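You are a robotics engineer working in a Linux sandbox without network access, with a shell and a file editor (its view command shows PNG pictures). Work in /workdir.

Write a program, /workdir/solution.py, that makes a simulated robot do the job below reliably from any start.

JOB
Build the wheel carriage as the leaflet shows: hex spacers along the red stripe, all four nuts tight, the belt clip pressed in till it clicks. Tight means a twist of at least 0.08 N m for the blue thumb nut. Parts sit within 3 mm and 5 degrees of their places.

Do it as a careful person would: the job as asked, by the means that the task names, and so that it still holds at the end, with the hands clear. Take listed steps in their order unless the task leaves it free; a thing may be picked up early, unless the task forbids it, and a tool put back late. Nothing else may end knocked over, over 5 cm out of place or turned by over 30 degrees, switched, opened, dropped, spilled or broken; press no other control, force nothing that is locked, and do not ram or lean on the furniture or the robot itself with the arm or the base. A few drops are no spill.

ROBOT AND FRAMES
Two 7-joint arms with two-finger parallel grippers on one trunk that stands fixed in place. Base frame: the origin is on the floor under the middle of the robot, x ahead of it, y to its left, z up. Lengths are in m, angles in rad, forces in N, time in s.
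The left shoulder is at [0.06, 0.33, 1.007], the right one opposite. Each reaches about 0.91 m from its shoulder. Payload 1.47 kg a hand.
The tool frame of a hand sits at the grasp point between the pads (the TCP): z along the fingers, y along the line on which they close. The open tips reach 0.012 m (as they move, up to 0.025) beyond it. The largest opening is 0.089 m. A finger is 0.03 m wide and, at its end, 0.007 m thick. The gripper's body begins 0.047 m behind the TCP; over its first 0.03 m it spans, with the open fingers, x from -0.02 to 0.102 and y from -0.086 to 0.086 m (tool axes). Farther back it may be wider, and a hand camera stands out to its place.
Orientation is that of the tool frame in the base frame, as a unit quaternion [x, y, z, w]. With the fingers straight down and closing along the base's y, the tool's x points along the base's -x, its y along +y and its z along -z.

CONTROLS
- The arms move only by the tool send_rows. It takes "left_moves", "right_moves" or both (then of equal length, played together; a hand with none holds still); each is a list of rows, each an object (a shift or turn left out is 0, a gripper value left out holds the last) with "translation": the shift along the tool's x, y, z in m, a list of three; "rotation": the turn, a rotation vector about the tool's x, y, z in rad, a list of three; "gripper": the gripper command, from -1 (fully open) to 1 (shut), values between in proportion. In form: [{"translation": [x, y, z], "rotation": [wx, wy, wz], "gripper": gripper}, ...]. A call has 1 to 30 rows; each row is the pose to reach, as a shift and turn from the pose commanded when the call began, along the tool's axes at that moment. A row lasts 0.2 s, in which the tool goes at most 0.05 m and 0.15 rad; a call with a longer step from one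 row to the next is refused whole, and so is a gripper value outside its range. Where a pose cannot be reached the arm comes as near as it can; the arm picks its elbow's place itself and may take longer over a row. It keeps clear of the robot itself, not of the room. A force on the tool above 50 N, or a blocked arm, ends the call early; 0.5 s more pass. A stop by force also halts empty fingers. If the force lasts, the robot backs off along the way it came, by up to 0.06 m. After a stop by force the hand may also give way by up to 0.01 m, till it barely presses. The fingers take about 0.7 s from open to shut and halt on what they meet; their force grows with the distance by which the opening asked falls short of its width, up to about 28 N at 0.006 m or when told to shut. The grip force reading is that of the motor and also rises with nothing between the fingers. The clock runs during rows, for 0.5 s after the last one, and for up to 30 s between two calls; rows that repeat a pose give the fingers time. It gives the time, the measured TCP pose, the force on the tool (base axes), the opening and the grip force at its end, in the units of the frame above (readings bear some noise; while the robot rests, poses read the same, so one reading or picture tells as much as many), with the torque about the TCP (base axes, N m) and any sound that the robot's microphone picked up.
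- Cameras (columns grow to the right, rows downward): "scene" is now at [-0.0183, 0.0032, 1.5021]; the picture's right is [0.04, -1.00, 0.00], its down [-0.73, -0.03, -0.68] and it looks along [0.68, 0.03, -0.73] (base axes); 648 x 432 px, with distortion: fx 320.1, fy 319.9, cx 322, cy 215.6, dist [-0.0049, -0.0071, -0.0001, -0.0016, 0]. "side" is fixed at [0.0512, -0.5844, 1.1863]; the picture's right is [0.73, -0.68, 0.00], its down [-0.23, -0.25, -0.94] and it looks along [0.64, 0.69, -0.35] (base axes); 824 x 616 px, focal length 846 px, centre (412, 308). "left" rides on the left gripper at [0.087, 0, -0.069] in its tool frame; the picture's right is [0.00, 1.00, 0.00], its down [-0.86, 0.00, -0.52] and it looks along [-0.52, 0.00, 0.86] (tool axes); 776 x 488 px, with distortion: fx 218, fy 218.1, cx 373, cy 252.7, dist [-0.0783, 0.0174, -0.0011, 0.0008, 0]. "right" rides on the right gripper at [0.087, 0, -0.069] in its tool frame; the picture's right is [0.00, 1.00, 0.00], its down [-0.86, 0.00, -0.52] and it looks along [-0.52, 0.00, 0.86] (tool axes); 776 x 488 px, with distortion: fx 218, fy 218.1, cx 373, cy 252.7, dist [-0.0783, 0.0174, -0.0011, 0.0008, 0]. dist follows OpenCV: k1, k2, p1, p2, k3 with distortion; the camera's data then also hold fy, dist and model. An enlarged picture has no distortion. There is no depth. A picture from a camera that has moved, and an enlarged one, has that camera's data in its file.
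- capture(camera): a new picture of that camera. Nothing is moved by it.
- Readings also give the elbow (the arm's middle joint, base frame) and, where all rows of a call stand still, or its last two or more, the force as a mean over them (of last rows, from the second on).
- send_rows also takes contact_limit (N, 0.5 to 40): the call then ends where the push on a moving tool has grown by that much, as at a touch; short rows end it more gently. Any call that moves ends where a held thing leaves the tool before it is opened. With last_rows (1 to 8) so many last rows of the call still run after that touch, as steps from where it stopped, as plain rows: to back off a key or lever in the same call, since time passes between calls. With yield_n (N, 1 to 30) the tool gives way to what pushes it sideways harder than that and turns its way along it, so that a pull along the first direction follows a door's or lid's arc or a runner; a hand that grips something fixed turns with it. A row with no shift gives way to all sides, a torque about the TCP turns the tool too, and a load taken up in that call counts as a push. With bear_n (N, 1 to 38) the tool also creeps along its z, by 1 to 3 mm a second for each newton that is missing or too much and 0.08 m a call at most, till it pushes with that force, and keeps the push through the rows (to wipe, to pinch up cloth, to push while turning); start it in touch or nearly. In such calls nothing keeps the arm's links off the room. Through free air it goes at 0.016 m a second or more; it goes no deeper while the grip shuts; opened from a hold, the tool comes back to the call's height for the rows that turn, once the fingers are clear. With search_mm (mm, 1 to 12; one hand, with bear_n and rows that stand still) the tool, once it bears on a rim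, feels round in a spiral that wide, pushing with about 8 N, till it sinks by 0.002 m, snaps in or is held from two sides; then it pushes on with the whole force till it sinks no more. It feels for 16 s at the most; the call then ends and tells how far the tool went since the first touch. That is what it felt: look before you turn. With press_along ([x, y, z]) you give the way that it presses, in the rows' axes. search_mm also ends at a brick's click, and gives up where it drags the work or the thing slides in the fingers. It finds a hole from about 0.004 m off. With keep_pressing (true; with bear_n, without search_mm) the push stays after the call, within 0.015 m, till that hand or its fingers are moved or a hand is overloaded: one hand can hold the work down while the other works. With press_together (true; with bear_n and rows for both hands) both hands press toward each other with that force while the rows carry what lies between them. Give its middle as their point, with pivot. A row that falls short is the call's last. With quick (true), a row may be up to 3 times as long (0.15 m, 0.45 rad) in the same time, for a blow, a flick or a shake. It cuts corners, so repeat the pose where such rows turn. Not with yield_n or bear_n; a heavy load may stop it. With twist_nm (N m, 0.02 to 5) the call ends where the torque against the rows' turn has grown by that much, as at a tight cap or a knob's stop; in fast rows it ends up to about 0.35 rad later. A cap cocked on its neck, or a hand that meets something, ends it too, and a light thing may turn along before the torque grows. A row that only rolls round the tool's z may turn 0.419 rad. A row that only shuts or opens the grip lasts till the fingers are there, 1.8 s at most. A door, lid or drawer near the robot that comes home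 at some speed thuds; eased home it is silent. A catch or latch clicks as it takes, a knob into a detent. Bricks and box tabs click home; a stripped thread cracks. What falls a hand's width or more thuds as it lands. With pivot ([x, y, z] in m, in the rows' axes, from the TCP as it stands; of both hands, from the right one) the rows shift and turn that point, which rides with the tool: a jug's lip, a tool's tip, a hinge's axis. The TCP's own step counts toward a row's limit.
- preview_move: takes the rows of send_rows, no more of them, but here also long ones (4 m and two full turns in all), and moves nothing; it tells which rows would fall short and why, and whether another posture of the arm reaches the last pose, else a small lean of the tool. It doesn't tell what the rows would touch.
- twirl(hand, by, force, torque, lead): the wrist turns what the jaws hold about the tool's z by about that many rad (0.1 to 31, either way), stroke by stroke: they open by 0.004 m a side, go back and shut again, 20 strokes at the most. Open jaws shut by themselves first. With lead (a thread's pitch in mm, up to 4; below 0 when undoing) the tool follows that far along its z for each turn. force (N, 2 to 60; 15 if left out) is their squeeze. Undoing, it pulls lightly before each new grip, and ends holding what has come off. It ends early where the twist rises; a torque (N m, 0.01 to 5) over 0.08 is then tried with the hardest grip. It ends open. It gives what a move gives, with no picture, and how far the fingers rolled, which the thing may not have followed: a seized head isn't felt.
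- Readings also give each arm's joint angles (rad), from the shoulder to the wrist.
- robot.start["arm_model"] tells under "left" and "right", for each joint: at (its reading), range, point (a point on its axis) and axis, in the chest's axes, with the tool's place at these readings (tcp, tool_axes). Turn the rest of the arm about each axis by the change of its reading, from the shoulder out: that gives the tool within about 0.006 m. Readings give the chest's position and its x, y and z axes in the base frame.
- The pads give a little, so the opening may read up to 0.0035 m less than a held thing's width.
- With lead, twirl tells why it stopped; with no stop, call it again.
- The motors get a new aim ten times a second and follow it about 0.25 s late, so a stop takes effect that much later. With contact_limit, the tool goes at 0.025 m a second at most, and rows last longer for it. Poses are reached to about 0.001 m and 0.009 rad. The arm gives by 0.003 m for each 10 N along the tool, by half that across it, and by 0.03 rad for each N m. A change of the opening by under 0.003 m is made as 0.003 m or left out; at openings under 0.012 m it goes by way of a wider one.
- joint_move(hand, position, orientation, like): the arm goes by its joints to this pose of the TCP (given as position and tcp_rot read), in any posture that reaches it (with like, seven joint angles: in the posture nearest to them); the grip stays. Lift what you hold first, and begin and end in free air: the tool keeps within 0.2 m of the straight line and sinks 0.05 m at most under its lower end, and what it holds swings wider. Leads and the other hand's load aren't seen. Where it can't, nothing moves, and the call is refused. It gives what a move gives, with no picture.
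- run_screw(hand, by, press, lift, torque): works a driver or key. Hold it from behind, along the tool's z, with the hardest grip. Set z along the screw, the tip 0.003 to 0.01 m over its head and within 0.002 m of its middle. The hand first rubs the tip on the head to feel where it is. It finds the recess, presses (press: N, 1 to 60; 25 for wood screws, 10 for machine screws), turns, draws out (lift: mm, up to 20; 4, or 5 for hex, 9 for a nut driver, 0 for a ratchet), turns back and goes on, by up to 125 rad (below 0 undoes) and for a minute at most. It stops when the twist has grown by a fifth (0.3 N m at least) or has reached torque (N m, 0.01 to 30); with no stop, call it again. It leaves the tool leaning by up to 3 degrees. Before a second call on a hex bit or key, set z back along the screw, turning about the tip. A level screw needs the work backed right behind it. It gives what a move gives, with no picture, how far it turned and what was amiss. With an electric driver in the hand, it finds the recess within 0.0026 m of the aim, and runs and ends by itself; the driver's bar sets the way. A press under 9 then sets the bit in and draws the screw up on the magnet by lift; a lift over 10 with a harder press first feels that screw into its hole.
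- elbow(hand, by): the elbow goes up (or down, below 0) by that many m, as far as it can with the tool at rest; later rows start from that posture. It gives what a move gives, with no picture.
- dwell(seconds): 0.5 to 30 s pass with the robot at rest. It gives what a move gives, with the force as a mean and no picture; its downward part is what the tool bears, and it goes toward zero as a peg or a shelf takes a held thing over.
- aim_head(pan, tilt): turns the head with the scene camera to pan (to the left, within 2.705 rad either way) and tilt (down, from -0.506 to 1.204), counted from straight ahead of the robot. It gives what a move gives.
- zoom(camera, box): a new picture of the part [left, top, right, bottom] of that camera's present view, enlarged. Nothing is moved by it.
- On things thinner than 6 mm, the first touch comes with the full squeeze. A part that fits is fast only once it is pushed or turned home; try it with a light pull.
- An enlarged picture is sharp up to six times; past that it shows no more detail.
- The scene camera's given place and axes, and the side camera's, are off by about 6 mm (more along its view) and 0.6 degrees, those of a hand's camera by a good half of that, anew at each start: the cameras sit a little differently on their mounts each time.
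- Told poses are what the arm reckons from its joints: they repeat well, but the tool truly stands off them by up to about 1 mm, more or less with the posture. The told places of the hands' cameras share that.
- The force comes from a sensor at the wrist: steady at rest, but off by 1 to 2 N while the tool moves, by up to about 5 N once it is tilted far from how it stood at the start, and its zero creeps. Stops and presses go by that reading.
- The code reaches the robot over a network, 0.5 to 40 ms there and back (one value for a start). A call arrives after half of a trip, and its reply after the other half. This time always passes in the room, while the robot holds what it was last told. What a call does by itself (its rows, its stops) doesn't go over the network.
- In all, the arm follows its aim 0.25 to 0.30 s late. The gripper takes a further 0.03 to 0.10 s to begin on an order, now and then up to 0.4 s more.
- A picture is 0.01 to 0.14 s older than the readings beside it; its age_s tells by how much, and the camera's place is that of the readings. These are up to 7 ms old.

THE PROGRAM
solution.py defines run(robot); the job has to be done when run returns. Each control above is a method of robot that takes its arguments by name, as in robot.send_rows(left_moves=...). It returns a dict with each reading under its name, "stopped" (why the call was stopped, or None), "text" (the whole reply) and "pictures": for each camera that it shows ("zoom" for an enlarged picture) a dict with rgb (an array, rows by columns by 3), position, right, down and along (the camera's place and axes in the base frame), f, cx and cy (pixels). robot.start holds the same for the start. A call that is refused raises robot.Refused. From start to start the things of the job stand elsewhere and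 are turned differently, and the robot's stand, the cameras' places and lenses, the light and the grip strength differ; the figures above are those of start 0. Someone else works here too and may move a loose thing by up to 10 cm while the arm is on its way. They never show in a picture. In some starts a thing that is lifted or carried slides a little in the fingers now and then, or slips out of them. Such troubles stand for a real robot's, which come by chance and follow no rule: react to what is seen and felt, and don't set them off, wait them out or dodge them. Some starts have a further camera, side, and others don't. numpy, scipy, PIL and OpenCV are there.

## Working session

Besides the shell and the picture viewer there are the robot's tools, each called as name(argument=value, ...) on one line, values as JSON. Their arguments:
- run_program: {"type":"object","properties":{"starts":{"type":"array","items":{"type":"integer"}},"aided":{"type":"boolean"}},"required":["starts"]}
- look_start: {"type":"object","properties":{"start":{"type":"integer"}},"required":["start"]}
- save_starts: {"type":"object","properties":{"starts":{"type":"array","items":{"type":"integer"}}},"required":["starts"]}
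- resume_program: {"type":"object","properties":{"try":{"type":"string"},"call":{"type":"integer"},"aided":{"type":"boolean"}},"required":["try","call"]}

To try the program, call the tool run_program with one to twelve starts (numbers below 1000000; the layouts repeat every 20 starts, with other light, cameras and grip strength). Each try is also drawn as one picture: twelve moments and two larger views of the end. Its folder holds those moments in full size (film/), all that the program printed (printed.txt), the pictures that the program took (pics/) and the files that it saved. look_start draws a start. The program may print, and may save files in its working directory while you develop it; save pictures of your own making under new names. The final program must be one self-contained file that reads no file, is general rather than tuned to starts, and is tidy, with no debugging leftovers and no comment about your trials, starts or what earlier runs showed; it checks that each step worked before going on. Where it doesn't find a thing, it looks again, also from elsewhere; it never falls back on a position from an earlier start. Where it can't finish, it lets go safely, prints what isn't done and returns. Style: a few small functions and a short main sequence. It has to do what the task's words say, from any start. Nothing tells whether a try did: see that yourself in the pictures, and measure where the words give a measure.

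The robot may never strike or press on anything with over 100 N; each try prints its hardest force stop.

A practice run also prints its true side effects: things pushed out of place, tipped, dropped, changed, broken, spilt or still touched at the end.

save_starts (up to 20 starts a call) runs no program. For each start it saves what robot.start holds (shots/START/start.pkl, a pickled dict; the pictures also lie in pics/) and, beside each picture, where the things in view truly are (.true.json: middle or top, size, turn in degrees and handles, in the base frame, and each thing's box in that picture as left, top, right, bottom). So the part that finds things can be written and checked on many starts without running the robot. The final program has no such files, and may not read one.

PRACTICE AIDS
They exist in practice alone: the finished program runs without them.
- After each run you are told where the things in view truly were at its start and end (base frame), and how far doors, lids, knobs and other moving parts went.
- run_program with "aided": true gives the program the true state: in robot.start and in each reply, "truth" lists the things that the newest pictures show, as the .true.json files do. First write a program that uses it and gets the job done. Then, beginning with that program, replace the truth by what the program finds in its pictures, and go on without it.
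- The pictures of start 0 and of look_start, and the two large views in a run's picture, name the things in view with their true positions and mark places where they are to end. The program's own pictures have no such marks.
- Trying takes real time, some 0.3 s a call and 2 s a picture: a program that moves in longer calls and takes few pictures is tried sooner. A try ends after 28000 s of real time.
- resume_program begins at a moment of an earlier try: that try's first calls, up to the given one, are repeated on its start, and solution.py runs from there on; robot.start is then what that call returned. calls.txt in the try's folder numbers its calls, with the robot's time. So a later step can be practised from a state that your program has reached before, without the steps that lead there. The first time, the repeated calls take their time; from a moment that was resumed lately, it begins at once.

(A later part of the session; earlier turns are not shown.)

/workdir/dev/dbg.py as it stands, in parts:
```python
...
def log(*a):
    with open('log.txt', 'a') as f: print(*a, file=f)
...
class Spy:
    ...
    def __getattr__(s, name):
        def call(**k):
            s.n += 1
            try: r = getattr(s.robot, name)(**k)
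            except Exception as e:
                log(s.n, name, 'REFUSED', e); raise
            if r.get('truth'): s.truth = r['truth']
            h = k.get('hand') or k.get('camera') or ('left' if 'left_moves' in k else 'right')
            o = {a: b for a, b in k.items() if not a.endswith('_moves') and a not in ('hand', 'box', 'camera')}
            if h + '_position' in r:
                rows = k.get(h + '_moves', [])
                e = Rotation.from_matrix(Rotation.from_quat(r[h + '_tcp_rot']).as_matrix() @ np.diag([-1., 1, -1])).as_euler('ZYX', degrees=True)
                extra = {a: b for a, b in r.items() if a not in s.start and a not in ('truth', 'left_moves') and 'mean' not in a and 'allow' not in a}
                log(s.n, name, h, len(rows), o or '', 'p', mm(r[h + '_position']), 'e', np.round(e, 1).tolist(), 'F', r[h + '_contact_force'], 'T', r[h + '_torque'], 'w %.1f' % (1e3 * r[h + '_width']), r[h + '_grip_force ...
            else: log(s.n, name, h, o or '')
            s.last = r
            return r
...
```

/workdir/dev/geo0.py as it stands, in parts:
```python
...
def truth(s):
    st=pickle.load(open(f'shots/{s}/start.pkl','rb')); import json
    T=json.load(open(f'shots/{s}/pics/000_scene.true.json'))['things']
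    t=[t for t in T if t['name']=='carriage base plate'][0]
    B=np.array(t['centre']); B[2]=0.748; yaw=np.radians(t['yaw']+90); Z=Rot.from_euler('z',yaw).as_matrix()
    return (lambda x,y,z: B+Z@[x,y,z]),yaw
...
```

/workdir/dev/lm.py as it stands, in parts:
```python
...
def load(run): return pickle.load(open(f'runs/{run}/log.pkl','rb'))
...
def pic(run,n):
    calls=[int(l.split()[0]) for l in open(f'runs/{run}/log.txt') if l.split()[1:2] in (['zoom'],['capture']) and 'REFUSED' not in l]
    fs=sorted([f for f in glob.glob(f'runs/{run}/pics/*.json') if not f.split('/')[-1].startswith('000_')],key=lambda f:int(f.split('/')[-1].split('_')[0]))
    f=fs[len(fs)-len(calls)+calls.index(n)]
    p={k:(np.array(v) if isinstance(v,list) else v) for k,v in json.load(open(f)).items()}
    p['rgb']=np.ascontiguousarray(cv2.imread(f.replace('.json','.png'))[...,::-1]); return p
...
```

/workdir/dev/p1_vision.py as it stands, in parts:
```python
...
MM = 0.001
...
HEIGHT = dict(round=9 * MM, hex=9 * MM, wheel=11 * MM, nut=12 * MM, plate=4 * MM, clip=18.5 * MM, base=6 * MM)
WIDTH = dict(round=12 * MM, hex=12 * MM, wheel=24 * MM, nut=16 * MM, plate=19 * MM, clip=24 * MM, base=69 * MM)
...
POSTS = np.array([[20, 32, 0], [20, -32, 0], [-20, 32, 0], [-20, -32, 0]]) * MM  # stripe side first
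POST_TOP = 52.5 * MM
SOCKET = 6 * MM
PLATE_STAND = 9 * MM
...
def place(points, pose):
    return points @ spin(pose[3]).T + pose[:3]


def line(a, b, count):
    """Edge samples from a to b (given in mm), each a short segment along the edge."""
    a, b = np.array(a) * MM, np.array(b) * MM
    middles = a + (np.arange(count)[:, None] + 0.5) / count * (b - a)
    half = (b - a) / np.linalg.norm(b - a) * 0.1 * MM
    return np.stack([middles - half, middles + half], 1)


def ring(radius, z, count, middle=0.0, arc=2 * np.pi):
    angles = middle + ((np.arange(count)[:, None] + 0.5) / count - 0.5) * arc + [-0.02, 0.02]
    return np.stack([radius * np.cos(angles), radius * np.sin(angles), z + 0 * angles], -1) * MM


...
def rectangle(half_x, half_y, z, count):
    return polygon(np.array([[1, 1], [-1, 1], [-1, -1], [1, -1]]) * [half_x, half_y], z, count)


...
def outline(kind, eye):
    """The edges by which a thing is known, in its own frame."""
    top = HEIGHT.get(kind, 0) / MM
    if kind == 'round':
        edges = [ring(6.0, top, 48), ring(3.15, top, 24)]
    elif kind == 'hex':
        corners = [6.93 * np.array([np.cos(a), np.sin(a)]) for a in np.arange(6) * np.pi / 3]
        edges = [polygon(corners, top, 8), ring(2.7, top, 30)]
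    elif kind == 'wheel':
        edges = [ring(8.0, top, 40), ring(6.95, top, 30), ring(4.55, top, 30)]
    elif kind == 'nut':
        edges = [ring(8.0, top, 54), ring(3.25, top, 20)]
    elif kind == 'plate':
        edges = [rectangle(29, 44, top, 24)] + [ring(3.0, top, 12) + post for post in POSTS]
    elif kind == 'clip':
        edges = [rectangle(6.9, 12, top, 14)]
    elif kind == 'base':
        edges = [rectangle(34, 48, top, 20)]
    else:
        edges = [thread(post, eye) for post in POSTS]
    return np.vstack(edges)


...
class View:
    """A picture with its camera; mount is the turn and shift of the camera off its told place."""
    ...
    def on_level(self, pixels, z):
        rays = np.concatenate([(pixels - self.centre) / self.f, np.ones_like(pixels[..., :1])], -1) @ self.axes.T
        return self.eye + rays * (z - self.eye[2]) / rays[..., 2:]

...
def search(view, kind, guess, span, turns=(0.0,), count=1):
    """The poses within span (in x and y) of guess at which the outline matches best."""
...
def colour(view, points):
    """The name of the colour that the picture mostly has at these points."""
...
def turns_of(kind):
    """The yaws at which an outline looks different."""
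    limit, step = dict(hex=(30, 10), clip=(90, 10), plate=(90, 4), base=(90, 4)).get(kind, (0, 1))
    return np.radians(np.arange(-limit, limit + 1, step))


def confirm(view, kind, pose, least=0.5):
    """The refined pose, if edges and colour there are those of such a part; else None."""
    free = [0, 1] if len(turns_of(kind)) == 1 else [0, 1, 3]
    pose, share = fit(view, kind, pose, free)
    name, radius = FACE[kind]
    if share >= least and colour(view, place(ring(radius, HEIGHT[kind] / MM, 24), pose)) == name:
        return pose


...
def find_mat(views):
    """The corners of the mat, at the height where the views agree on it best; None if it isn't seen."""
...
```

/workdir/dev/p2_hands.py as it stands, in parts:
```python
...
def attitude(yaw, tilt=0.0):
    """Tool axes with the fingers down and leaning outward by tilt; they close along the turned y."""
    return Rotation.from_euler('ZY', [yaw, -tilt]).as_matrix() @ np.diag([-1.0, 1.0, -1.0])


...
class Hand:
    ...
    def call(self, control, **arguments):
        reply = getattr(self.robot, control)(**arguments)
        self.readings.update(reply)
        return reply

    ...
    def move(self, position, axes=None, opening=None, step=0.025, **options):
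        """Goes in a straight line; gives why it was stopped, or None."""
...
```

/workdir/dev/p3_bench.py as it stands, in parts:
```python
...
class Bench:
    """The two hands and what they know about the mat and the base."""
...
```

View /workdir/dev/m.png

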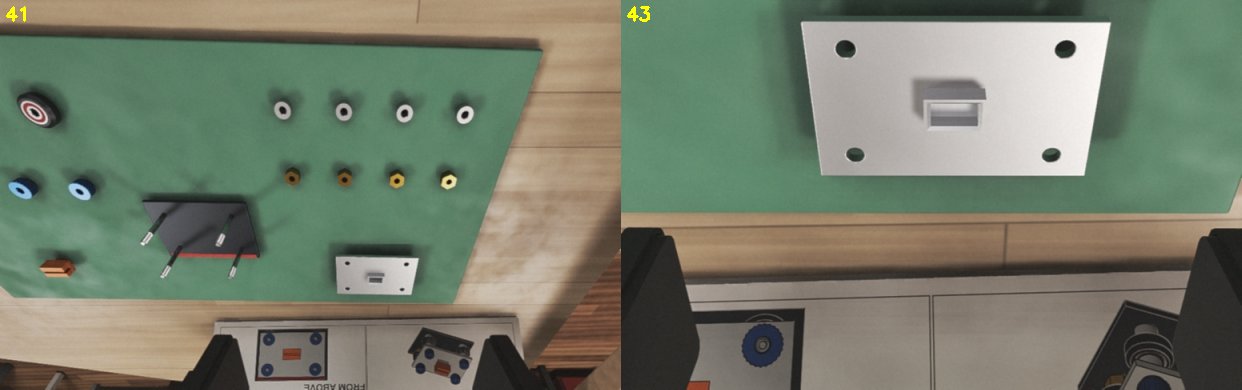

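```bash
cd /workdir; grep -v "zoom\|fit" runs/007_start1/log.txt | head -32 | cut -c1-230; python3 - <<'E'
s=open('dev/p1_vision.py').read()
s=s.replace("        edges = [rectangle(34, 48, top, 20)]\n","        edges = [line([x, -46, top], [x, 46, top], 24) for x in (30, 34)]\n        edges += [line([-32, y, top], [32, y, top], 10) for y in (-48, 48)]\n")
s=s.replace("base=(90, 4))","base=(180, 4))")
s=s.replace("""    if share >= least and colour(view, place(ring(radius, HEIGHT[kind] / MM, 24), pose)) == name:
        return pose
""","""    patches = [(name, ring(radius, HEIGHT[kind] / MM, 24))] + [('red', STRIPE)] * (kind == 'base')
    if share >= least and all(colour(view, place(points, pose)) == name for name, points in patches):
        return pose
""")
s=s.replace("POST_TOP = ","STRIPE = np.linspace([[32, -42, 6]], [[32, 42, 6]], 22) * MM\nPOST_TOP = ")
open('dev/p1_vision.py','w').write(s)
E
cat > dev/t5.py <<'E'
import sys,time; sys.path.insert(0,'dev')
from lm import *
from geo0 import truth
from p1_vision import *
np.set_printoptions(precision=1,suppress=True,linewidth=200)
for kind in sys.argv[1:]:
  for s in (1,2,3,4,6,7,8,9,11,12):
    W,yaw=truth(s); mat=np.array(eval(open(f'runs/006_start{s}/log.txt').readline()[4:])); c=mat.mean(0); out=[]
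    for side in (1,-1) if kind=='base' else ((1,) if kind in('round','hex','plate') else (-1,)):
      v=View(pic(f'006_start{s}',2 if side>0 else 8)); t=time.time()
      g=np.r_[c+[0,0.12*side,PLATE_STAND*(kind=='plate')],0]; P=[]
      for k,p in enumerate(search(v,kind,g,np.array([0.16,0.2]),turns_of(kind),16)):
        p=confirm(v,kind,p,0.4)
        if p is not None and all(np.linalg.norm(p[:2]-o[:2])>WIDTH[kind] for o in P): P.append(p); out.append((k,(p-np.r_[W(0,0,0),yaw])[[0,1,3]]*[1e3,1e3,57.3]))
    print(kind,s,len(out),out if kind in('base','plate','clip') else '','%.1f'%(time.time()-t),end='\n' if kind in('base','plate','clip') else ' | ')
E
python3 dev/t5.py base plate clip round hex wheel nut
```

```text
1 send_rows left 8  p [560.5, 251.7, 964.8] e [8.6, 0.0, 0.0] F [-0.1, 0.1, -0.2] T [-0.01, -0.02, 0.0] w 88.8 0.1 t 4.3  
2 send_rows right 8  p [553.1, -287.6, 973.6] e [-8.0, 0.3, -0.1] F [0.2, 0.0, -0.1] T [-0.01, 0.03, 0.0] w 88.8 0.0 t 7.2 stopped in row 8 (right hand): the arm was blocked (forearm on something outside); the commanded pose is no
3 send_rows right 7  p [641.1, -179.1, 965.0] e [0.0, -14.8, -0.1] F [-0.1, 0.0, 0.0] T [0.01, -0.01, 0.0] w 88.8 0.1 t 9.2  {'stops so far': 1}
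5 send_rows right 2  p [640.9, -178.8, 964.9] e [-0.1, -14.8, -0.1] F [-0.1, -0.2, 0.1] T [0.02, -0.01, 0.01] w 88.8 0.1 t 10.6  {'stops so far': 1}
7 send_rows right 4  p [646.2, -192.5, 924.7] e [-5.5, 0.0, 0.1] F [0.0, -0.1, 0.3] T [0.02, 0.0, 0.01] w 88.8 0.2 t 12.3  {'stops so far': 1}
9 send_rows right 5  p [645.8, -191.4, 825.0] e [-5.4, -0.1, 0.1] F [0.1, 0.0, 0.1] T [0.0, 0.02, 0.01] w 88.8 0.0 t 14.1  {'stops so far': 1}
11 send_rows right 7  p [646.5, -192.2, 845.0] e [-46.2, -0.3, -0.0] F [0.1, 0.0, 0.0] T [0.0, 0.01, 0.01] w 88.8 0.0 t 16.2  {'stops so far': 1}
13 send_rows right 8  p [646.5, -191.9, 845.1] e [-91.9, -0.2, -0.1] F [0.1, 0.0, 0.2] T [-0.01, 0.02, 0.0] w 88.8 0.0 t 18.6  {'stops so far': 1}
15 send_rows right 4  p [646.2, -191.9, 845.2] e [-91.5, -19.6, -0.1] F [0.0, 0.1, 0.2] T [-0.01, 0.0, 0.01] w 88.8 0.0 t 20.2  {'stops so far': 1}
17 send_rows right 14  p [646.0, -192.2, 825.2] e [-5.5, -23.0, 0.2] F [0.0, -0.1, 0.1] T [0.0, 0.01, 0.02] w 88.8 0.0 t 23.9  {'stops so far': 1}
19 send_rows right 7  p [646.5, -191.8, 864.4] e [-5.7, 11.4, -0.3] F [0.2, -0.3, 0.1] T [0.03, 0.02, 0.0] w 88.8 0.1 t 26.2  {'stops so far': 1}
CAL right 8 True array([-0.0033, -0.0049, -0.0002,  0.0055,  0.0029, -0.0011]) 0.7478541185991671
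21 send_rows right 8  p [581.8, -262.4, 940.2] e [-7.8, 2.8, 0.0] F [-0.1, 0.8, -0.2] T [-0.09, -0.03, 0.01] w 88.8 0.1 t 28.3 stopped in row 7 (right hand): the arm was blocked; the commanded pose is now the measured one {'the ri
22 send_rows left 7  p [641.0, 139.8, 965.1] e [0.1, -14.6, -0.0] F [0.0, 0.3, -0.5] T [-0.06, -0.03, 0.02] w 88.8 0.0 t 30.2  {'the right forearm leant on something, up to 5 N': '', 'stops so far': 2}
24 send_rows left 2  p [640.7, 140.9, 965.3] e [-0.3, -15.2, -0.1] F [-0.1, 0.5, -0.4] T [-0.1, -0.04, 0.01] w 88.8 0.0 t 31.6  {'stops so far': 2}
26 send_rows left 4  p [647.5, 151.5, 924.3] e [6.0, -0.1, 0.3] F [-0.1, 0.0, -0.1] T [0.0, -0.02, 0.0] w 88.8 0.1 t 33.5  {'stops so far': 2}
28 send_rows left 5  p [648.9, 150.6, 825.0] e [6.0, 0.2, -0.2] F [0.0, 0.0, -0.2] T [0.0, 0.0, 0.0] w 88.8 0.0 t 35.4  {'stops so far': 2}
30 send_rows left 7  p [648.3, 151.8, 845.7] e [45.6, -0.1, -0.2] F [-0.1, 0.1, -0.5] T [-0.01, -0.02, 0.0] w 88.8 0.0 t 37.8  {'stops so far': 2}
32 send_rows left 8  p [648.8, 150.7, 845.2] e [91.5, 0.0, -0.2] F [0.1, 0.0, -0.6] T [0.01, 0.01, 0.01] w 88.8 0.0 t 40.2  {'stops so far': 2}
34 send_rows left 4  p [648.2, 150.9, 844.9] e [91.7, -20.1, 0.1] F [-0.1, 0.2, -0.3] T [0.02, -0.03, 0.01] w 88.8 0.1 t 41.9  {'stops so far': 2}
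36 send_rows left 14  p [647.9, 151.8, 825.1] e [5.7, -23.2, 0.1] F [-0.3, 0.5, -0.5] T [-0.09, -0.09, 0.01] w 88.8 0.0 t 45.6  {'stops so far': 2}
38 send_rows left 7  p [648.6, 151.5, 863.9] e [5.6, 11.9, -0.2] F [-0.3, 0.2, -0.3] T [0.0, -0.03, -0.02] w 88.8 0.0 t 47.9  {'stops so far': 2}
CAL left 8 True array([ 0.0013, -0.0041,  0.0021,  0.0004,  0.0021, -0.0089]) 0.7478915608690271
40 send_rows left 6  p [640.9, 140.2, 965.6] e [-0.1, -14.8, 0.3] F [-0.1, 0.1, -0.4] T [-0.05, -0.05, 0.02] w 88.8 0.1 t 49.9  {'stops so far': 2}
42 send_rows left 8  p [762.6, 153.2, 863.9] e [-1.4, -5.7, -0.2] F [-0.5, 0.0, -0.8] T [-0.01, -0.09, 0.01] w 88.8 0.0 t 53.3  {'stops so far': 2}
Traceback (most recent call last):
  File "solution.py", line 498, in run
    axes = h.approach(grip, base[3])
                            ~~~~^^^
TypeError: 'NoneType' object is not subscriptable

base 1 0 [] 1.7
base 2 0 [] 1.7
base 3 0 [] 1.7
base 4 0 [] 1.8
base 6 0 [] 1.8
base 7 0 [] 1.8
base 8 0 [] 1.9
base 9 1 [(3, array([ 3.1, -7.6,  0.5]))] 2.0
base 11 1 [(3, array([ 0.6, -0.9,  0.5]))] 1.7
base 12 0 [] 1.9
plate 1 1 [(0, array([ 59.4, 173.4,  -0.7]))] 1.1
plate 2 1 [(0, array([ 56.7, 175.9,   0.1]))] 1.2
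plate 3 1 [(0, array([ 51.8, 172.4,  -0.1]))] 1.1
plate 4 3 [(0, array([ 58.2, 172.5,  -0.3])), (8, array([ 83.8, 315.7,  -0. ])), (12, array([ 71.9, 157. ,  89.7]))] 1.2
plate 6 4 [(0, array([ 47.5, 173.7,  -0.1])), (6, array([ 60.9, 189.7, -90.1])), (7, array([-100.3,  297.7,  -90.6])), (8, array([-76.4, 312.2,  -1. ]))] 1.1
plate 7 3 [(0, array([ 64.3, 170.2,   0. ])), (4, array([-8.6,  7.4,  0.3])), (11, array([ 79.4, 154.9,  90.3]))] 1.1
plate 8 4 [(0, array([ 51.9, 171.8,  -0.6])), (5, array([ 49.6, 152.7,  89.6])), (13, array([-27. , 317.3,  -0.8])), (14, array([ 54.3, 297.8, -90.5]))] 1.1
plate 9 1 [(0, array([ 66.9, 170.3,   0. ]))] 1.1
plate 11 2 [(0, array([ 63.9, 171.7,   0.4])), (1, array([-4.4,  8.1,  0.7]))] 1.0
plate 12 4 [(0, array([ 47.1, 172.5,   0.3])), (1, array([-8.9,  6.8,  0.5])), (5, array([ 60.3, 314. ,  -0.5])), (15, array([ 62.6, 158.2, -89.9]))] 1.1
clip 1 1 [(0, array([  44.5, -181. ,    0.2]))] 0.7
clip 2 1 [(0, array([  41.7, -173.4,    0.3]))] 0.7
clip 3 1 [(0, array([  37. , -176.2,    0.1]))] 0.8
clip 4 1 [(0, array([  51.6, -173.9,   -0.2]))] 0.7
clip 6 1 [(0, array([  44.4, -173.1,   -0.2]))] 0.7
clip 7 1 [(0, array([  43.1, -178.9,    0.5]))] 0.7
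clip 8 1 [(0, array([  36.8, -174.3,   -0.2]))] 0.7
clip 9 1 [(0, array([  49.4, -181.4,    0.1]))] 0.7
clip 11 3 [(0, array([  43.5, -177.1,    0.3])), (14, array([  59.1, -292.6,    3. ])), (15, array([-155.4, -276.3,  -88.6]))] 0.7
clip 12 1 [(0, array([  46.2, -172.6,    0.2]))] 0.7
round 1 6  0.3 | round 2 4  0.3 | round 3 5  0.2 | round 4 5  0.3 | round 6 5  0.3 | round 7 5  0.3 | round 8 4  0.3 | round 9 5  0.3 | round 11 4  0.3 | round 12 5  0.3 | hex 1 4  0.6 | hex 2 4  0.5 | hex 3 4  0.5 | hex 4 4  0.5 | hex 6 4  0.5 | hex 7 4  0.5 | hex 8 4  0.5 | hex 9 5  0.4 | hex 11 4  0.5 | hex 12 4  0.5 | wheel 1 4  0.3 | wheel 2 4  0.3 | wheel 3 4  0.3 | wheel 4 4  0.3 | wheel 6 4  0.3 | wheel 7 4  0.3 | wheel 8 4  0.3 | wheel 9 4  0.3 | wheel 11 4  0.3 | wheel 12 4  0.3 | nut 1 4  0.2 | nut 2 4  0.3 | nut 3 4  0.3 | nut 4 4  0.3 | nut 6 4  0.3 | nut 7 4  0.3 | nut 8 4  0.3 | nut 9 4  0.3 | nut 11 4  0.3 | nut 12 4  0.3 | 
```

```bash
cd /workdir; grep "^2 \|^21 " runs/007_start1/log.txt; ls runs/007_start1/film; python3 - <<'E'
import pickle,numpy as np
for s in range(20):
    st=pickle.load(open(f'shots/{s}/start.pkl','rb'))
    print(s,st['right_position'],st['right_elbow'],st['right_joint angles'],'L',st['left_elbow'])
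print(st['arm_model']['right'])
E
```

```text
2 send_rows right 8  p [553.1, -287.6, 973.6] e [-8.0, 0.3, -0.1] F [0.2, 0.0, -0.1] T [-0.01, 0.03, 0.0] w 88.8 0.0 t 7.2 stopped in row 8 (right hand): the arm was blocked (forearm on something outside); the commanded pose is now the measured one {'the right forearm leant on something, up to 24 N': '', 'stops so far': 1, 'stopped in row 8 (right hand)': 'the arm was blocked (forearm on something outside); the commanded pose is now the measured one'}
21 send_rows right 8  p [581.8, -262.4, 940.2] e [-7.8, 2.8, 0.0] F [-0.1, 0.8, -0.2] T [-0.09, -0.03, 0.01] w 88.8 0.1 t 28.3 stopped in row 7 (right hand): the arm was blocked; the commanded pose is now the measured one {'the right forearm leant on something, up to 21 N': '', 'stops so far': 2, 'stopped in row 7 (right hand)': 'the arm was blocked; the commanded pose is now the measured one'}
00_0s.png
01_7s.png
02_12s.png
03_19s.png
04_24s.png
05_30s.png
06_30s.png
07_35s.png
08_42s.png
09_48s.png
10_53s.png
11_53s.png
0 [0.3582, -0.1583, 1.0924] [0.0361, -0.431, 1.2858] [1.117, -0.51, -0.442, 2.105, -0.209, 1.508, -2.402] L [0.072, 0.3409, 1.304]
1 [0.4457, -0.2541, 1.0916] [0.1189, -0.505, 1.2401] [1.656, -0.756, -0.977, 1.932, -0.609, 1.674, -2.377] L [0.0582, 0.3479, 1.304]
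2 [0.5717, -0.2872, 1.0001] [0.18, -0.455, 1.2489] [-1.115, 0.588, 1.506, 1.758, -0.597, 1.379, -2.63] L [0.0472, 0.3578, 1.3031]
3 [0.4154, -0.2042, 1.0166] [0.0759, -0.4628, 1.273] [1.389, -0.565, -0.852, 2.22, -0.428, 1.339, -2.416] L [0.0601, 0.346, 1.3039]
4 [0.2716, -0.5339, 0.9951] [-0.026, -0.2291, 1.2741] [-0.841, -0.637, 0.061, 2.52, 0.038, 1.258, 2.337] L [0.055, 0.35, 1.3041]
5 [0.4155, -0.2028, 1.0926] [0.0769, -0.454, 1.2769] [1.403, -0.541, -0.787, 2.004, -0.374, 1.541, -2.438] L [0.0719, 0.3389, 1.304]
6 [0.3666, -0.138, 1.0844] [0.037, -0.4069, 1.294] [1.044, -0.431, -0.379, 2.089, -0.157, 1.457, -2.429] L [0.0479, 0.357, 1.303]
7 [0.4027, -0.2283, 1.0758] [0.0639, -0.4809, 1.2639] [1.354, -0.648, -0.766, 2.107, -0.429, 1.536, -2.431] L [0.039, 0.4119, 1.2919]
8 [0.4208, -0.1928, 1.0438] [0.0819, -0.4531, 1.277] [1.429, -0.531, -0.848, 2.122, -0.396, 1.401, -2.416] L [0.0589, 0.3461, 1.3041]
9 [0.5643, -0.2972, 1.0134] [0.1769, -0.4751, 1.2391] [1.965, -0.667, -1.524, 1.754, -0.672, 1.456, -2.595] L [0.1079, 0.453, 1.274]
10 [0.3642, -0.1437, 1.0823] [0.0342, -0.4119, 1.2918] [1.04, -0.449, -0.38, 2.107, -0.162, 1.457, -2.428] L [0.034, 0.4218, 1.2889]
11 [0.4298, -0.1706, 1.0152] [0.0879, -0.4252, 1.2882] [1.44, -0.426, -0.883, 2.15, -0.339, 1.288, -2.442] L [0.129, 0.388, 1.2911]
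12 [0.4331, -0.1637, 1.0256] [0.0901, -0.417, 1.2901] [1.445, -0.396, -0.878, 2.108, -0.314, 1.307, -2.45] L [0.0489, 0.3551, 1.303]
13 [0.432, -0.1671, 1.0582] [0.092, -0.424, 1.2879] [1.48, -0.428, -0.874, 2.026, -0.33, 1.41, -2.433] L [0.0567, 0.349, 1.304]
14 [0.4108, -0.213, 1.0374] [0.0718, -0.4721, 1.268] [1.384, -0.606, -0.824, 2.183, -0.436, 1.414, -2.41] L [0.111, 0.4481, 1.2759]
15 [0.4284, -0.1769, 1.0277] [0.0862, -0.4322, 1.2861] [1.431, -0.45, -0.867, 2.129, -0.349, 1.33, -2.438] L [0.034, 0.3689, 1.301]
16 [0.5697, -0.2938, 1.0126] [0.1741, -0.4531, 1.253] [-1.14, 0.567, 1.522, 1.74, -0.574, 1.403, -2.66] L [0.075, 0.4009, 1.2959]
17 [0.5357, -0.2223, 0.993] [0.171, -0.4431, 1.2591] [-1.129, 0.545, 1.613, 1.883, -0.562, 1.326, -2.499] L [0.0369, 0.366, 1.302]
18 [0.2677, -0.5373, 1.0933] [-0.0371, -0.2459, 1.276] [-0.728, -0.621, -0.038, 2.231, -0.023, 1.532, 2.384] L [0.0529, 0.407, 1.2951]
19 [0.4366, -0.1529, 1.022] [0.0921, -0.4039, 1.294] [1.452, -0.349, -0.885, 2.094, -0.279, 1.285, -2.463] L [0.042, 0.362, 1.3021]
{'at': [1.45246, -0.34994, -0.88506, 2.09422, -0.27978, 1.28543, -2.46214], 'range': [[-3.05433, 3.05433], [-2.02458, 2.05949], [-3.05433, 3.05433], [-0.05236, 3.15905], [-3.05433, 3.05433], [-1.65806, 3.10669], [-3.05433, 3.05433]], 'point': [[0.06, -0.33, 0.0], [0.06, -0.33, 0.0], [0.0481, -0.4297, 0.2752], [0.0922, -0.4035, 0.2866], [0.3777, -0.2006, 0.2617], [0.3777, -0.2006, 0.2617], [0.4368, -0.1528, 0.1647]], 'axis': [[0.0, 0.0, 1.0], [-0.993, 0.1181, 0.0], [-0.0405, -0.3404, 0.9394], [-0.543, 0.7967, 0.2653], [0.7466, 0.6027, -0.2816], [-0.628, 0.7782, 0.0004], [-0.0003, 0.0002, -1.0]], 'slides': [False, False, False, False, False, False, False], 'tcp': [0.4367, -0.1528, 0.0149], 'tool_axes': [[-1.0, 0.0005, 0.0003], [0.0005, 1.0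, 0.0002], [-0.0003, 0.0002, -1.0]]}
```

View /workdir/runs/007_start1/film.png

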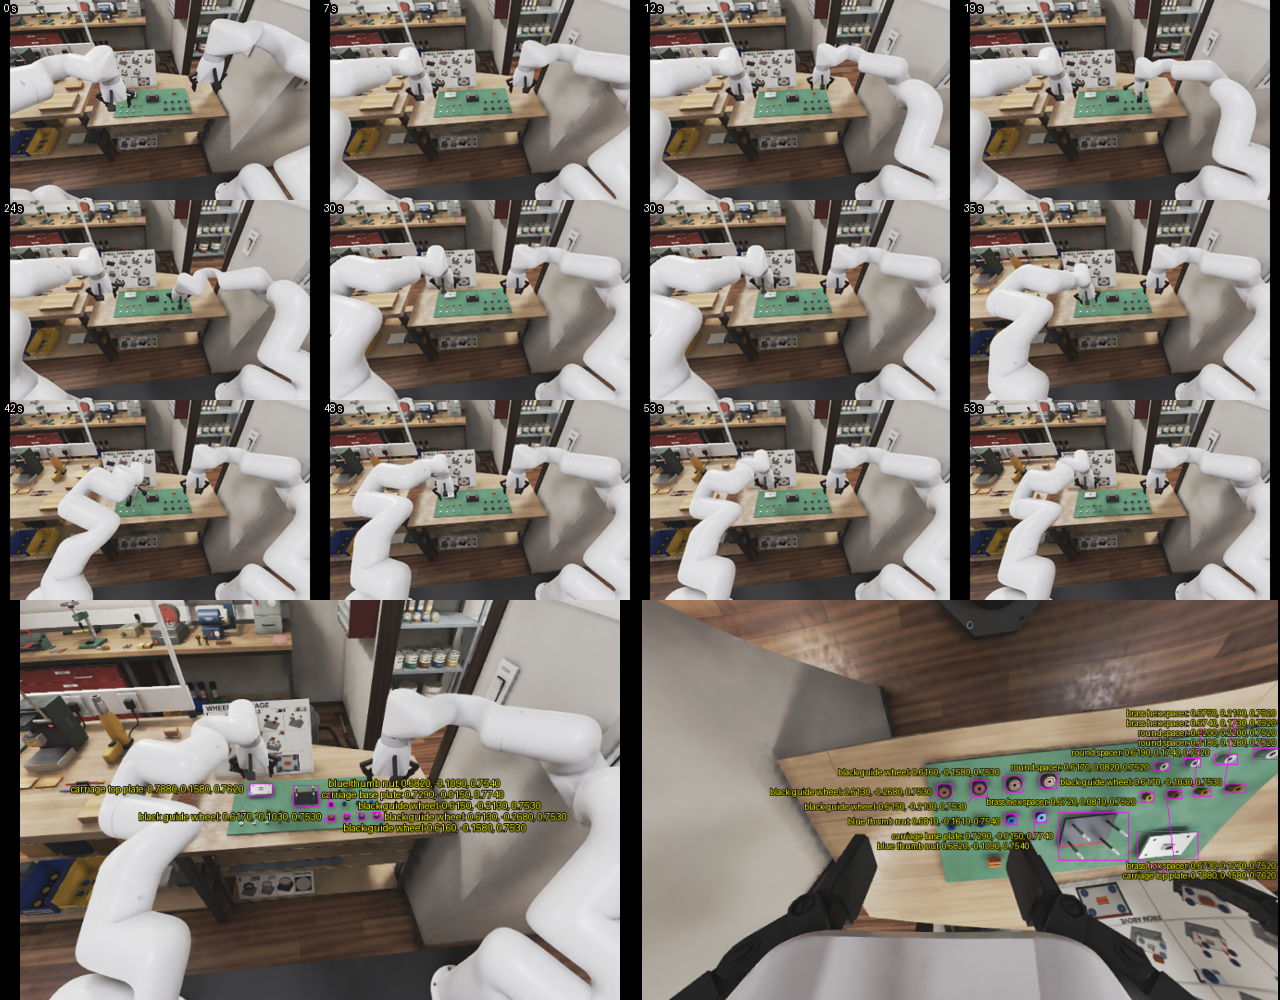

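```bash
cd /workdir; python3 - <<'E'
import cv2
a=cv2.imread('shots/1/pics/000_scene.png'); b=cv2.imread('shots/1/pics/000_right.png')
a=cv2.resize(a[:,324:],None,fx=2,fy=2,interpolation=cv2.INTER_CUBIC); b=cv2.resize(b[:432,:388],None,fx=2,fy=2,interpolation=cv2.INTER_CUBIC)
import numpy as np
cv2.imwrite('dev/m.png',np.hstack([a,b]))
E
```

```text
(no output)
```

View /workdir/dev/m.png

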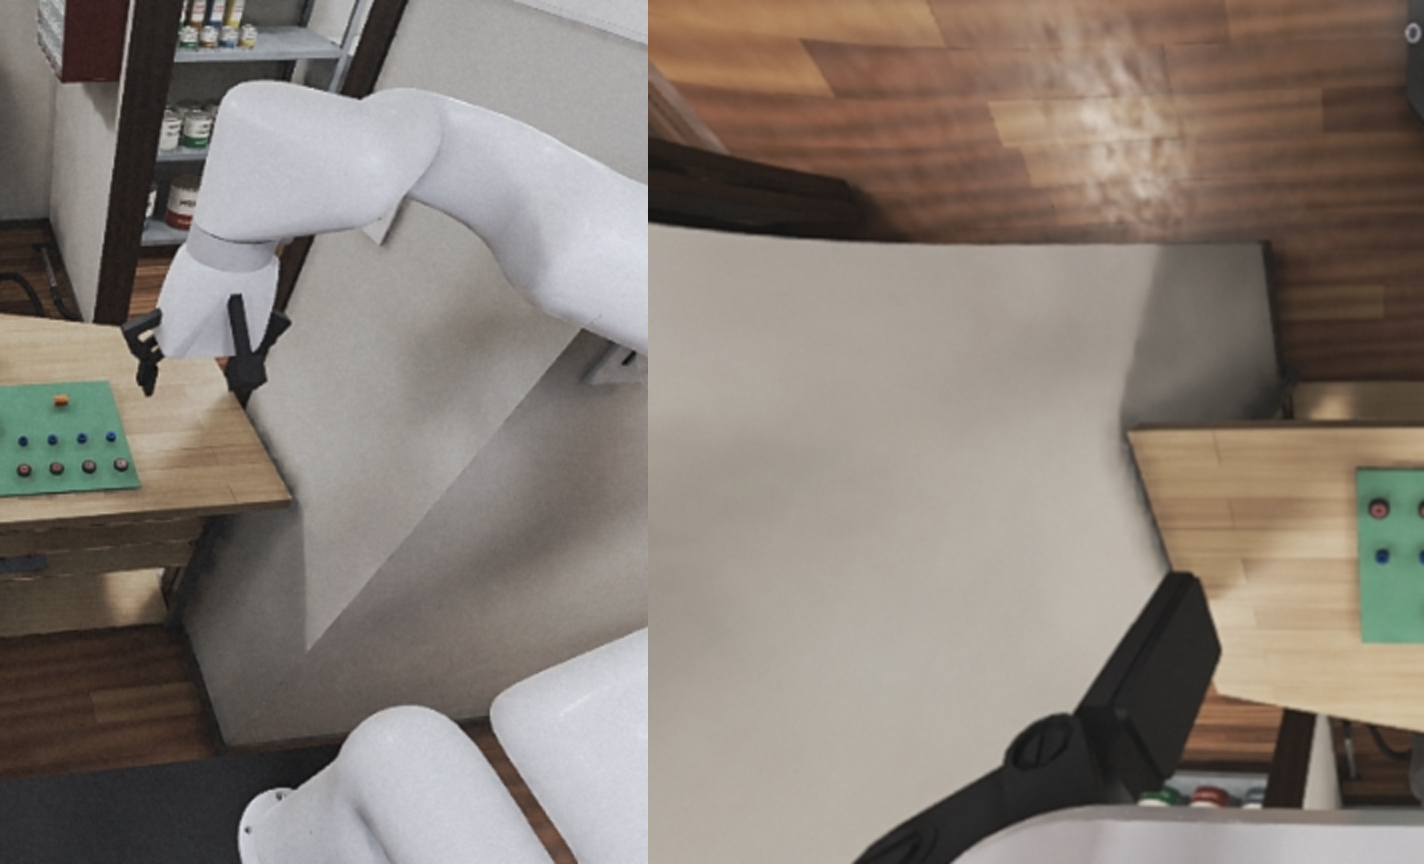

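```bash
cd /workdir; python3 - <<'E'
import sys; sys.path.insert(0,'dev')
from lm import *
from p1_vision import *
s=pickle.load(open('shots/1/start.pkl','rb')); v=View(s['pictures']['scene'])
for n,u,z in (('corner floor',(435,374),0),('wall floor',(415,312),0),('return floor',(565,360),0),('table near',(470,250),.745),('table far',(432,180),.745)): print(n,v.on_level(np.array(u,float),z))
E
grep -h "right" runs/006_start{1,2,9,4}/printed.txt | head -3; grep -c "leant\|blocked" runs/00[2-6]*/log.txt runs/00[2-5]*/printed.txt
```

```text
corner floor [ 0.35581703 -0.57102234  0.        ]
wall floor [ 0.66214304 -0.57271372  0.        ]
return floor [ 0.35812831 -1.21472683  0.        ]
table near [ 0.51374901 -0.53322256  0.745     ]
table far [ 0.8675009  -0.53507467  0.745     ]
runs/006_start1/log.txt:0
runs/006_start11/log.txt:0
runs/006_start12/log.txt:0
runs/006_start2/log.txt:0
runs/006_start3/log.txt:0
runs/006_start4/log.txt:0
runs/006_start6/log.txt:0
runs/006_start7/log.txt:0
runs/006_start8/log.txt:0
runs/006_start9/log.txt:0
runs/002_start0/printed.txt:0
runs/003_start0/printed.txt:0
runs/004_start0/printed.txt:0
runs/005_start0/printed.txt:0
runs/005_start10/printed.txt:0
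runs/005_start5/printed.txt:0
```

```bash
cd /workdir; sed -i "s/'t', r\['time_s'\], /'el', np.round(r[h + '_elbow'], 2).tolist(), 't', r['time_s'], /" dev/dbg.py; cat > dev/e3.py <<'E'
def run(robot):
    robot = Spy(robot)
    b = Bench(robot)
    c = find_mat([View(robot.start['pictures'][k]) for k in ('scene', 'left', 'right')]).mean(0)
    h = b.right
    def tour():
        for d, yaw, tilt in (([-0.06, -0.16, 0.22], 0, 0.26), ([-0.085, -0.2, 0.1], 0, 0), ([-0.07, 0, 0.1], 0, 0), ([-0.06, -0.16, 0.1], -1.6, 0), ([-0.06, -0.16, 0.22], 0, 0.26),([-0.28, -0.22, 0.25], 0, 0)):
            h.move(c + d, attitude(yaw, tilt)); log('      ', h.readings['right_joint angles'])
    h.move(c + [-0.28, -0.22, 0.25], attitude(0))
    tour()
    h.move(c + [-0.06, -0.16, 0.22], attitude(0, 0.26))
    r = h.call('elbow', hand='right', by=0.3); log(r['text'][:200]); log('      ', h.readings['right_joint angles'])
    tour()
    tour()
E
cat dev/p1_vision.py dev/p2_hands.py dev/p3_bench.py dev/dbg.py dev/e3.py > solution.py
```

```text
(no output)
```

run_program(starts=[1,4])

```text
start 1: the program ran to its end; ended at 58 s after 21 calls; force stops 0; side effects: none; picture: runs/008_start1/film.png
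truly, at the start (base frame, m): carriage base plate middle [0.729, -0.015, 0.774], turned -91.0 degrees; round spacer middle [0.617, 0.082, 0.752], turned -91.0 degrees; round spacer middle [0.619, 0.174, 0.752], turned -91.0 degrees; black guide wheel middle [0.617, -0.103, 0.753], turned -91.0 degrees; round spacer middle [0.618, 0.128, 0.752], turned -91.0 degrees; round spacer middle [0.62, 0.22, 0.752], turned -91.0 degrees; black guide wheel middle [0.616, -0.158, 0.753], turned -91.0 degrees; brass hex spacer middle [0.672, 0.081, 0.752], turned -91.0 degrees; brass hex spacer middle [0.674, 0.173, 0.752], turned -91.0 degrees; black guide wheel middle [0.615, -0.213, 0.753], turned -91.0 degrees; brass hex spacer middle [0.673, 0.127, 0.752], turned -91.0 degrees; brass hex spacer middle [0.675, 0.219, 0.752], turned -91.0 degrees; black guide wheel middle [0.613, -0.268, 0.753], turned -91.0 degrees; carriage top plate middle [0.788, 0.158, 0.762], turned -91.0 degrees; blue thumb nut middle [0.682, -0.109, 0.754], turned -91.0 degrees; blue thumb nut middle [0.681, -0.161, 0.754], turned -91.0 degrees
truly, at the end (base frame, m): carriage base plate middle [0.729, -0.015, 0.774], turned -91.0 degrees; round spacer middle [0.617, 0.082, 0.752], turned -91.0 degrees; round spacer middle [0.619, 0.174, 0.752], turned -91.0 degrees; black guide wheel middle [0.617, -0.103, 0.753], turned -91.0 degrees; round spacer middle [0.618, 0.128, 0.752], turned -91.0 degrees; round spacer middle [0.62, 0.22, 0.752], turned -91.0 degrees; black guide wheel middle [0.616, -0.158, 0.753], turned -91.0 degrees; brass hex spacer middle [0.672, 0.081, 0.752], turned -91.0 degrees; brass hex spacer middle [0.674, 0.173, 0.752], turned -91.0 degrees; black guide wheel middle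 [0.615, -0.213, 0.753], turned -91.0 degrees; brass hex spacer middle [0.673, 0.127, 0.752], turned -91.0 degrees; brass hex spacer middle [0.675, 0.219, 0.752], turned -91.0 degrees; black guide wheel middle [0.613, -0.268, 0.753], turned -91.0 degrees; carriage top plate middle [0.788, 0.158, 0.762], turned -91.0 degrees; blue thumb nut middle [0.682, -0.109, 0.754], turned -91.0 degrees; blue thumb nut middle [0.681, -0.161, 0.754], turned -91.0 degrees

start 4: the program ran to its end; ended at 46 s after 21 calls; force stops 0; side effects: none; picture: runs/008_start4/film.png
truly, at the start (base frame, m): carriage base plate middle [0.75, 0.01, 0.774], turned -90.0 degrees; round spacer middle [0.635, 0.105, 0.752], turned -90.0 degrees; round spacer middle [0.635, 0.197, 0.752], turned -90.0 degrees; black guide wheel middle [0.64, -0.08, 0.753], turned -90.0 degrees; round spacer middle [0.635, 0.151, 0.752], turned -90.0 degrees; round spacer middle [0.635, 0.243, 0.752], turned -90.0 degrees; black guide wheel middle [0.64, -0.135, 0.753], turned -90.0 degrees; brass hex spacer middle [0.69, 0.105, 0.752], turned -90.0 degrees; brass hex spacer middle [0.69, 0.197, 0.752], turned -90.0 degrees; black guide wheel middle [0.64, -0.19, 0.753], turned -90.0 degrees; brass hex spacer middle [0.69, 0.151, 0.752], turned -90.0 degrees; brass hex spacer middle [0.69, 0.243, 0.752], turned -90.0 degrees; black guide wheel middle [0.64, -0.245, 0.753], turned -90.0 degrees; carriage top plate middle [0.805, 0.185, 0.762], turned -90.0 degrees; blue thumb nut middle [0.705, -0.085, 0.754], turned -90.0 degrees; blue thumb nut middle [0.705, -0.137, 0.754], turned -90.0 degrees
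truly, at the end (base frame, m): carriage base plate middle [0.75, 0.01, 0.774], turned -90.0 degrees; round spacer middle [0.635, 0.105, 0.752], turned -90.0 degrees; round spacer middle [0.635, 0.197, 0.752], turned -90.0 degrees; black guide wheel middle [0.64, -0.08, 0.753], turned -90.0 degrees; round spacer middle [0.635, 0.151, 0.752], turned -90.0 degrees; round spacer middle [0.635, 0.243, 0.752], turned -90.0 degrees; black guide wheel middle [0.64, -0.135, 0.753], turned -90.0 degrees; brass hex spacer middle [0.69, 0.105, 0.752], turned -90.0 degrees; brass hex spacer middle [0.69, 0.197, 0.752], turned -90.0 degrees; black guide wheel middle [0.64, -0.19, 0.753], turned -90.0 degrees; brass hex spacer middle [0.69, 0.151, 0.752], turned -90.0 degrees; brass hex spacer middle [0.69, 0.243, 0.752], turned -90.0 degrees; black guide wheel middle [0.64, -0.245, 0.753], turned -90.0 degrees; carriage top plate middle [0.805, 0.185, 0.762], turned -90.0 degrees; blue thumb nut middle [0.705, -0.085, 0.754], turned -90.0 degrees; blue thumb nut middle [0.705, -0.137, 0.754], turned -90.0 degrees
```

```bash
cd /workdir; for s in 1 4; do sed 's/ F .* el / el /' runs/008_start$s/log.txt | cut -c1-220; done
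```

```text
1 send_rows right 6  p [420.3, -238.7, 994.7] e [-0.1, -0.0, -0.1] el [0.11, -0.53, 1.22] t 4.0  
2 send_rows right 11  p [641.4, -179.0, 964.7] e [0.2, -14.9, 0.1] el [0.24, -0.44, 1.22] t 6.7  
       [2.363, -0.733, -1.761, 1.731, -0.939, 1.138, -2.321]
3 send_rows right 7  p [614.9, -218.1, 845.6] e [-0.0, -0.1, 0.2] el [0.27, -0.46, 1.17] t 8.7  
       [2.398, -0.918, -1.904, 1.74, -0.932, 1.201, -2.381]
4 send_rows right 9  p [631.2, -19.0, 844.3] e [-0.1, 0.2, -0.5] el [0.33, -0.32, 1.12] t 11.1  
       [3.009, -1.08, -2.025, 1.26, -0.951, 1.353, -2.201]
5 send_rows right 15  p [641.0, -179.5, 844.3] e [-91.7, -0.0, -0.2] el [0.29, -0.4, 1.18] t 14.6  
       [2.674, -0.824, -2.169, 1.587, -0.731, 1.133, -0.862]
6 send_rows right 15  p [640.9, -179.7, 965.2] e [-0.1, -15.1, 0.3] el [0.24, -0.43, 1.22] t 18.2  
       [2.361, -0.716, -1.772, 1.738, -0.923, 1.124, -2.321]
7 send_rows right 11  p [420.5, -240.1, 994.6] e [0.0, -0.1, -0.2] el [0.1, -0.52, 1.23] t 20.9  
       [1.55, -0.799, -1.004, 2.264, -0.66, 1.422, -2.309]
8 send_rows right 11  p [641.3, -178.2, 964.6] e [0.3, -14.8, 0.1] el [0.24, -0.43, 1.22] t 23.7  
9 elbow right 0 {'by': 0.3} p [640.5, -178.3, 964.9] e [0.3, -14.8, 0.1] el [0.2, -0.34, 1.27] t 25.0  {'right hand out of reach, approached as far as the arm can': 'row 1'}
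time_s: 25.0
left_position: [0.4365, 0.1538, 1.0234]
left_tcp_rot: [0.001, 1.0, 0.0, 0.0]
left_contact_force: [0.1, 0.3, -0.2]
left_torque: [-0.04, 0.02, 0.0]
left_width: 0.0888
left_grip_force: 0.0
l
       [2.793, -0.335, -2.436, 1.784, -0.377, 0.88, -2.635]
10 send_rows right 2  p [641.8, -178.5, 964.9] e [-0.3, -14.8, 0.1] el [0.2, -0.34, 1.27] t 26.0  
       [2.794, -0.339, -2.435, 1.778, -0.382, 0.883, -2.623]
11 send_rows right 7  p [615.1, -219.7, 845.1] e [0.0, -0.1, 0.0] el [0.25, -0.4, 1.22] t 27.9  
       [2.616, -0.635, -2.279, 1.775, -0.569, 0.997, -2.58]
12 send_rows right 10  p [631.5, -18.6, 845.1] e [0.0, -0.1, 0.0] el [0.32, -0.31, 1.14] t 30.6  
       [3.058, -0.986, -2.178, 1.285, -0.803, 1.264, -2.251]
13 send_rows right 15  p [640.0, -179.4, 845.1] e [-91.8, -0.1, 0.1] el [0.28, -0.38, 1.2] t 34.2  
       [2.763, -0.735, -2.32, 1.606, -0.597, 1.07, -0.929]
14 send_rows right 15  p [641.8, -179.1, 964.9] e [0.2, -14.7, 0.1] el [0.23, -0.41, 1.24] t 37.8  
       [2.421, -0.602, -1.901, 1.74, -0.784, 1.049, -2.396]
15 send_rows right 11  p [420.9, -238.4, 995.1] e [0.1, -0.2, 0.2] el [0.08, -0.5, 1.25] t 40.5  
       [1.445, -0.698, -0.956, 2.274, -0.569, 1.351, -2.388]
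16 send_rows right 11  p [640.9, -180.2, 963.9] e [-0.1, -14.4, -0.2] el [0.23, -0.41, 1.24] t 43.3  
       [2.435, -0.581, -1.929, 1.744, -0.757, 1.04, -2.405]
17 send_rows right 7  p [616.0, -219.5, 844.3] e [-0.2, -0.3, 0.1] el [0.26, -0.43, 1.2] t 45.2  
       [2.484, -0.768, -2.079, 1.758, -0.756, 1.082, -2.47]
18 send_rows right 10  p [630.5, -18.6, 845.0] e [0.2, 0.0, 0.0] el [0.33, -0.31, 1.14] t 47.8  
       [3.051, -0.997, -2.157, 1.283, -0.82, 1.274, -2.25]
19 send_rows right 15  p [640.3, -178.6, 845.6] e [-91.8, -0.2, 0.0] el [0.28, -0.38, 1.2] t 51.3  
       [2.765, -0.737, -2.318, 1.6, -0.599, 1.075, -0.927]
20 send_rows right 15  p [641.3, -179.1, 964.6] e [-0.1, -14.9, 0.3] el [0.23, -0.41, 1.24] t 54.9  
       [2.407, -0.614, -1.881, 1.747, -0.803, 1.052, -2.381]
21 send_rows right 11  p [420.8, -240.5, 995.6] e [0.2, 0.1, -0.3] el [0.08, -0.5, 1.25] t 57.6  
       [1.445, -0.691, -0.956, 2.269, -0.567, 1.361, -2.396]
1 send_rows right 16  p [445.5, -210.1, 1001.0] e [0.0, 0.0, 0.0] el [0.02, -0.21, 1.28] t 5.9  
2 send_rows right 11  p [664.7, -149.3, 970.4] e [-0.1, -14.9, 0.1] el [0.18, -0.14, 1.2] t 8.7  
       [-1.892, -0.808, 1.817, 1.585, 0.841, 1.127, 2.969]
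3 send_rows right 7  p [639.5, -191.1, 851.9] e [-0.1, -0.2, -0.1] el [0.22, -0.14, 1.17] t 10.7  
       [-2.086, -0.92, 1.991, 1.59, 0.88, 1.223, 2.876]
4 send_rows right 10  p [650.7, -43.8, 850.9] e [0.3, 0.3, -0.2] el [0.24, -0.09, 1.04] t 12.8  {'right hand out of reach, approached as far as the arm can': 'row 7 (row 7: joint 7 at its end (1 is at the shoulder); shor
       [-2.026, -1.503, 1.401, 1.182, 1.569, 1.759, 3.063]
5 send_rows right 15  p [650.4, -44.6, 850.6] e [0.3, 0.3, -0.1] el [0.23, -0.09, 1.04] t 13.6  {'right hand out of reach, approached as far as the arm can': 'row 1 (row 1: joint 7 at its end (1 is at the shoulder); shor
       [-2.025, -1.503, 1.403, 1.187, 1.567, 1.758, 3.061]
6 send_rows right 8  p [664.1, -150.2, 971.7] e [-0.0, -15.1, 0.2] el [0.21, -0.08, 1.07] t 15.8  
       [-1.923, -1.424, 1.232, 1.546, 1.525, 1.665, 2.782]
7 send_rows right 11  p [445.6, -209.8, 1000.7] e [0.1, -0.2, -0.1] el [0.1, -0.04, 1.08] t 18.5  
       [-1.566, -1.436, 0.984, 2.077, 1.136, 1.997, 2.503]
8 send_rows right 11  p [665.0, -150.6, 969.3] e [-0.3, -14.7, -0.1] el [0.21, -0.08, 1.06] t 21.3  
9 elbow right 0 {'by': 0.3} p [664.8, -150.0, 969.9] e [-0.2, -14.7, -0.1] el [0.18, -0.16, 1.22] t 22.8  {'right hand out of reach, approached as far as the arm can': 'row 1'}
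time_s: 22.8
left_position: [0.4351, 0.1573, 1.0682]
left_tcp_rot: [0.001, 1.0, 0.0, 0.0]
left_contact_force: [0.0, 0.1, 0.0]
left_torque: [-0.02, -0.01, 0.0]
left_width: 0.0887
left_grip_force: 0.0
l
       [-1.948, -0.691, 1.96, 1.597, 0.681, 1.051, 3.051]
10 send_rows right 2  p [664.9, -150.5, 971.1] e [-0.2, -14.7, -0.1] el [0.18, -0.16, 1.22] t 23.8  
       [-1.936, -0.712, 1.932, 1.592, 0.709, 1.065, 3.037]
11 send_rows right 7  p [641.1, -190.3, 850.9] e [0.1, -0.2, 0.1] el [0.22, -0.16, 1.18] t 25.7  
       [-2.14, -0.843, 2.101, 1.597, 0.78, 1.161, 2.923]
12 send_rows right 10  p [649.7, -43.1, 850.1] e [0.2, -0.1, -0.1] el [0.23, -0.09, 1.03] t 27.8  {'right hand out of reach, approached as far as the arm can': 'row 7 (row 7: joint 7 at its end (1 is at the shoulder); sh
       [-2.012, -1.503, 1.405, 1.199, 1.566, 1.749, 3.061]
13 send_rows right 15  p [650.4, -43.5, 850.8] e [0.3, 0.1, 0.2] el [0.23, -0.09, 1.04] t 28.6  {'right hand out of reach, approached as far as the arm can': 'row 1 (row 1: joint 7 at its end (1 is at the shoulder); shor
       [-2.018, -1.497, 1.408, 1.196, 1.566, 1.749, 3.058]
14 send_rows right 8  p [664.5, -150.0, 971.5] e [0.0, -15.1, -0.2] el [0.21, -0.08, 1.07] t 30.7  
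       [-1.925, -1.424, 1.234, 1.539, 1.518, 1.662, 2.786]
15 send_rows right 11  p [444.6, -209.6, 1001.7] e [0.1, -0.1, 0.1] el [0.1, -0.04, 1.08] t 33.5  
       [-1.562, -1.429, 0.984, 2.077, 1.131, 1.993, 2.505]
16 send_rows right 11  p [665.9, -150.3, 969.0] e [-0.2, -14.7, 0.0] el [0.21, -0.08, 1.07] t 36.2  
       [-1.934, -1.428, 1.236, 1.532, 1.525, 1.667, 2.793]
17 send_rows right 7  p [639.2, -190.7, 851.6] e [-0.1, -0.1, -0.1] el [0.23, -0.09, 1.03] t 38.2  
       [-2.014, -1.513, 1.395, 1.548, 1.515, 1.747, 2.712]
18 send_rows right 10  p [650.7, -44.1, 851.9] e [-0.1, -0.2, -0.1] el [0.23, -0.09, 1.03] t 40.2  {'right hand out of reach, approached as far as the arm can': 'row 7 (row 7: joint 7 at its end (1 is at the shoulder); s
       [-2.018, -1.51, 1.389, 1.196, 1.578, 1.759, 3.065]
19 send_rows right 15  p [650.3, -44.5, 851.3] e [-0.1, -0.1, -0.1] el [0.23, -0.09, 1.03] t 40.9  {'right hand out of reach, approached as far as the arm can': 'row 1 (row 1: joint 7 at its end (1 is at the shoulder); s
       [-2.018, -1.51, 1.391, 1.199, 1.578, 1.758, 3.065]
20 send_rows right 8  p [666.2, -150.1, 970.8] e [0.4, -14.6, 0.4] el [0.21, -0.08, 1.07] t 43.1  
       [-1.941, -1.429, 1.227, 1.529, 1.538, 1.681, 2.78]
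21 send_rows right 11  p [444.5, -209.0, 1000.4] e [0.0, -0.3, -0.3] el [0.1, -0.04, 1.07] t 45.9  
       [-1.564, -1.449, 0.977, 2.08, 1.141, 2.0, 2.503]
```

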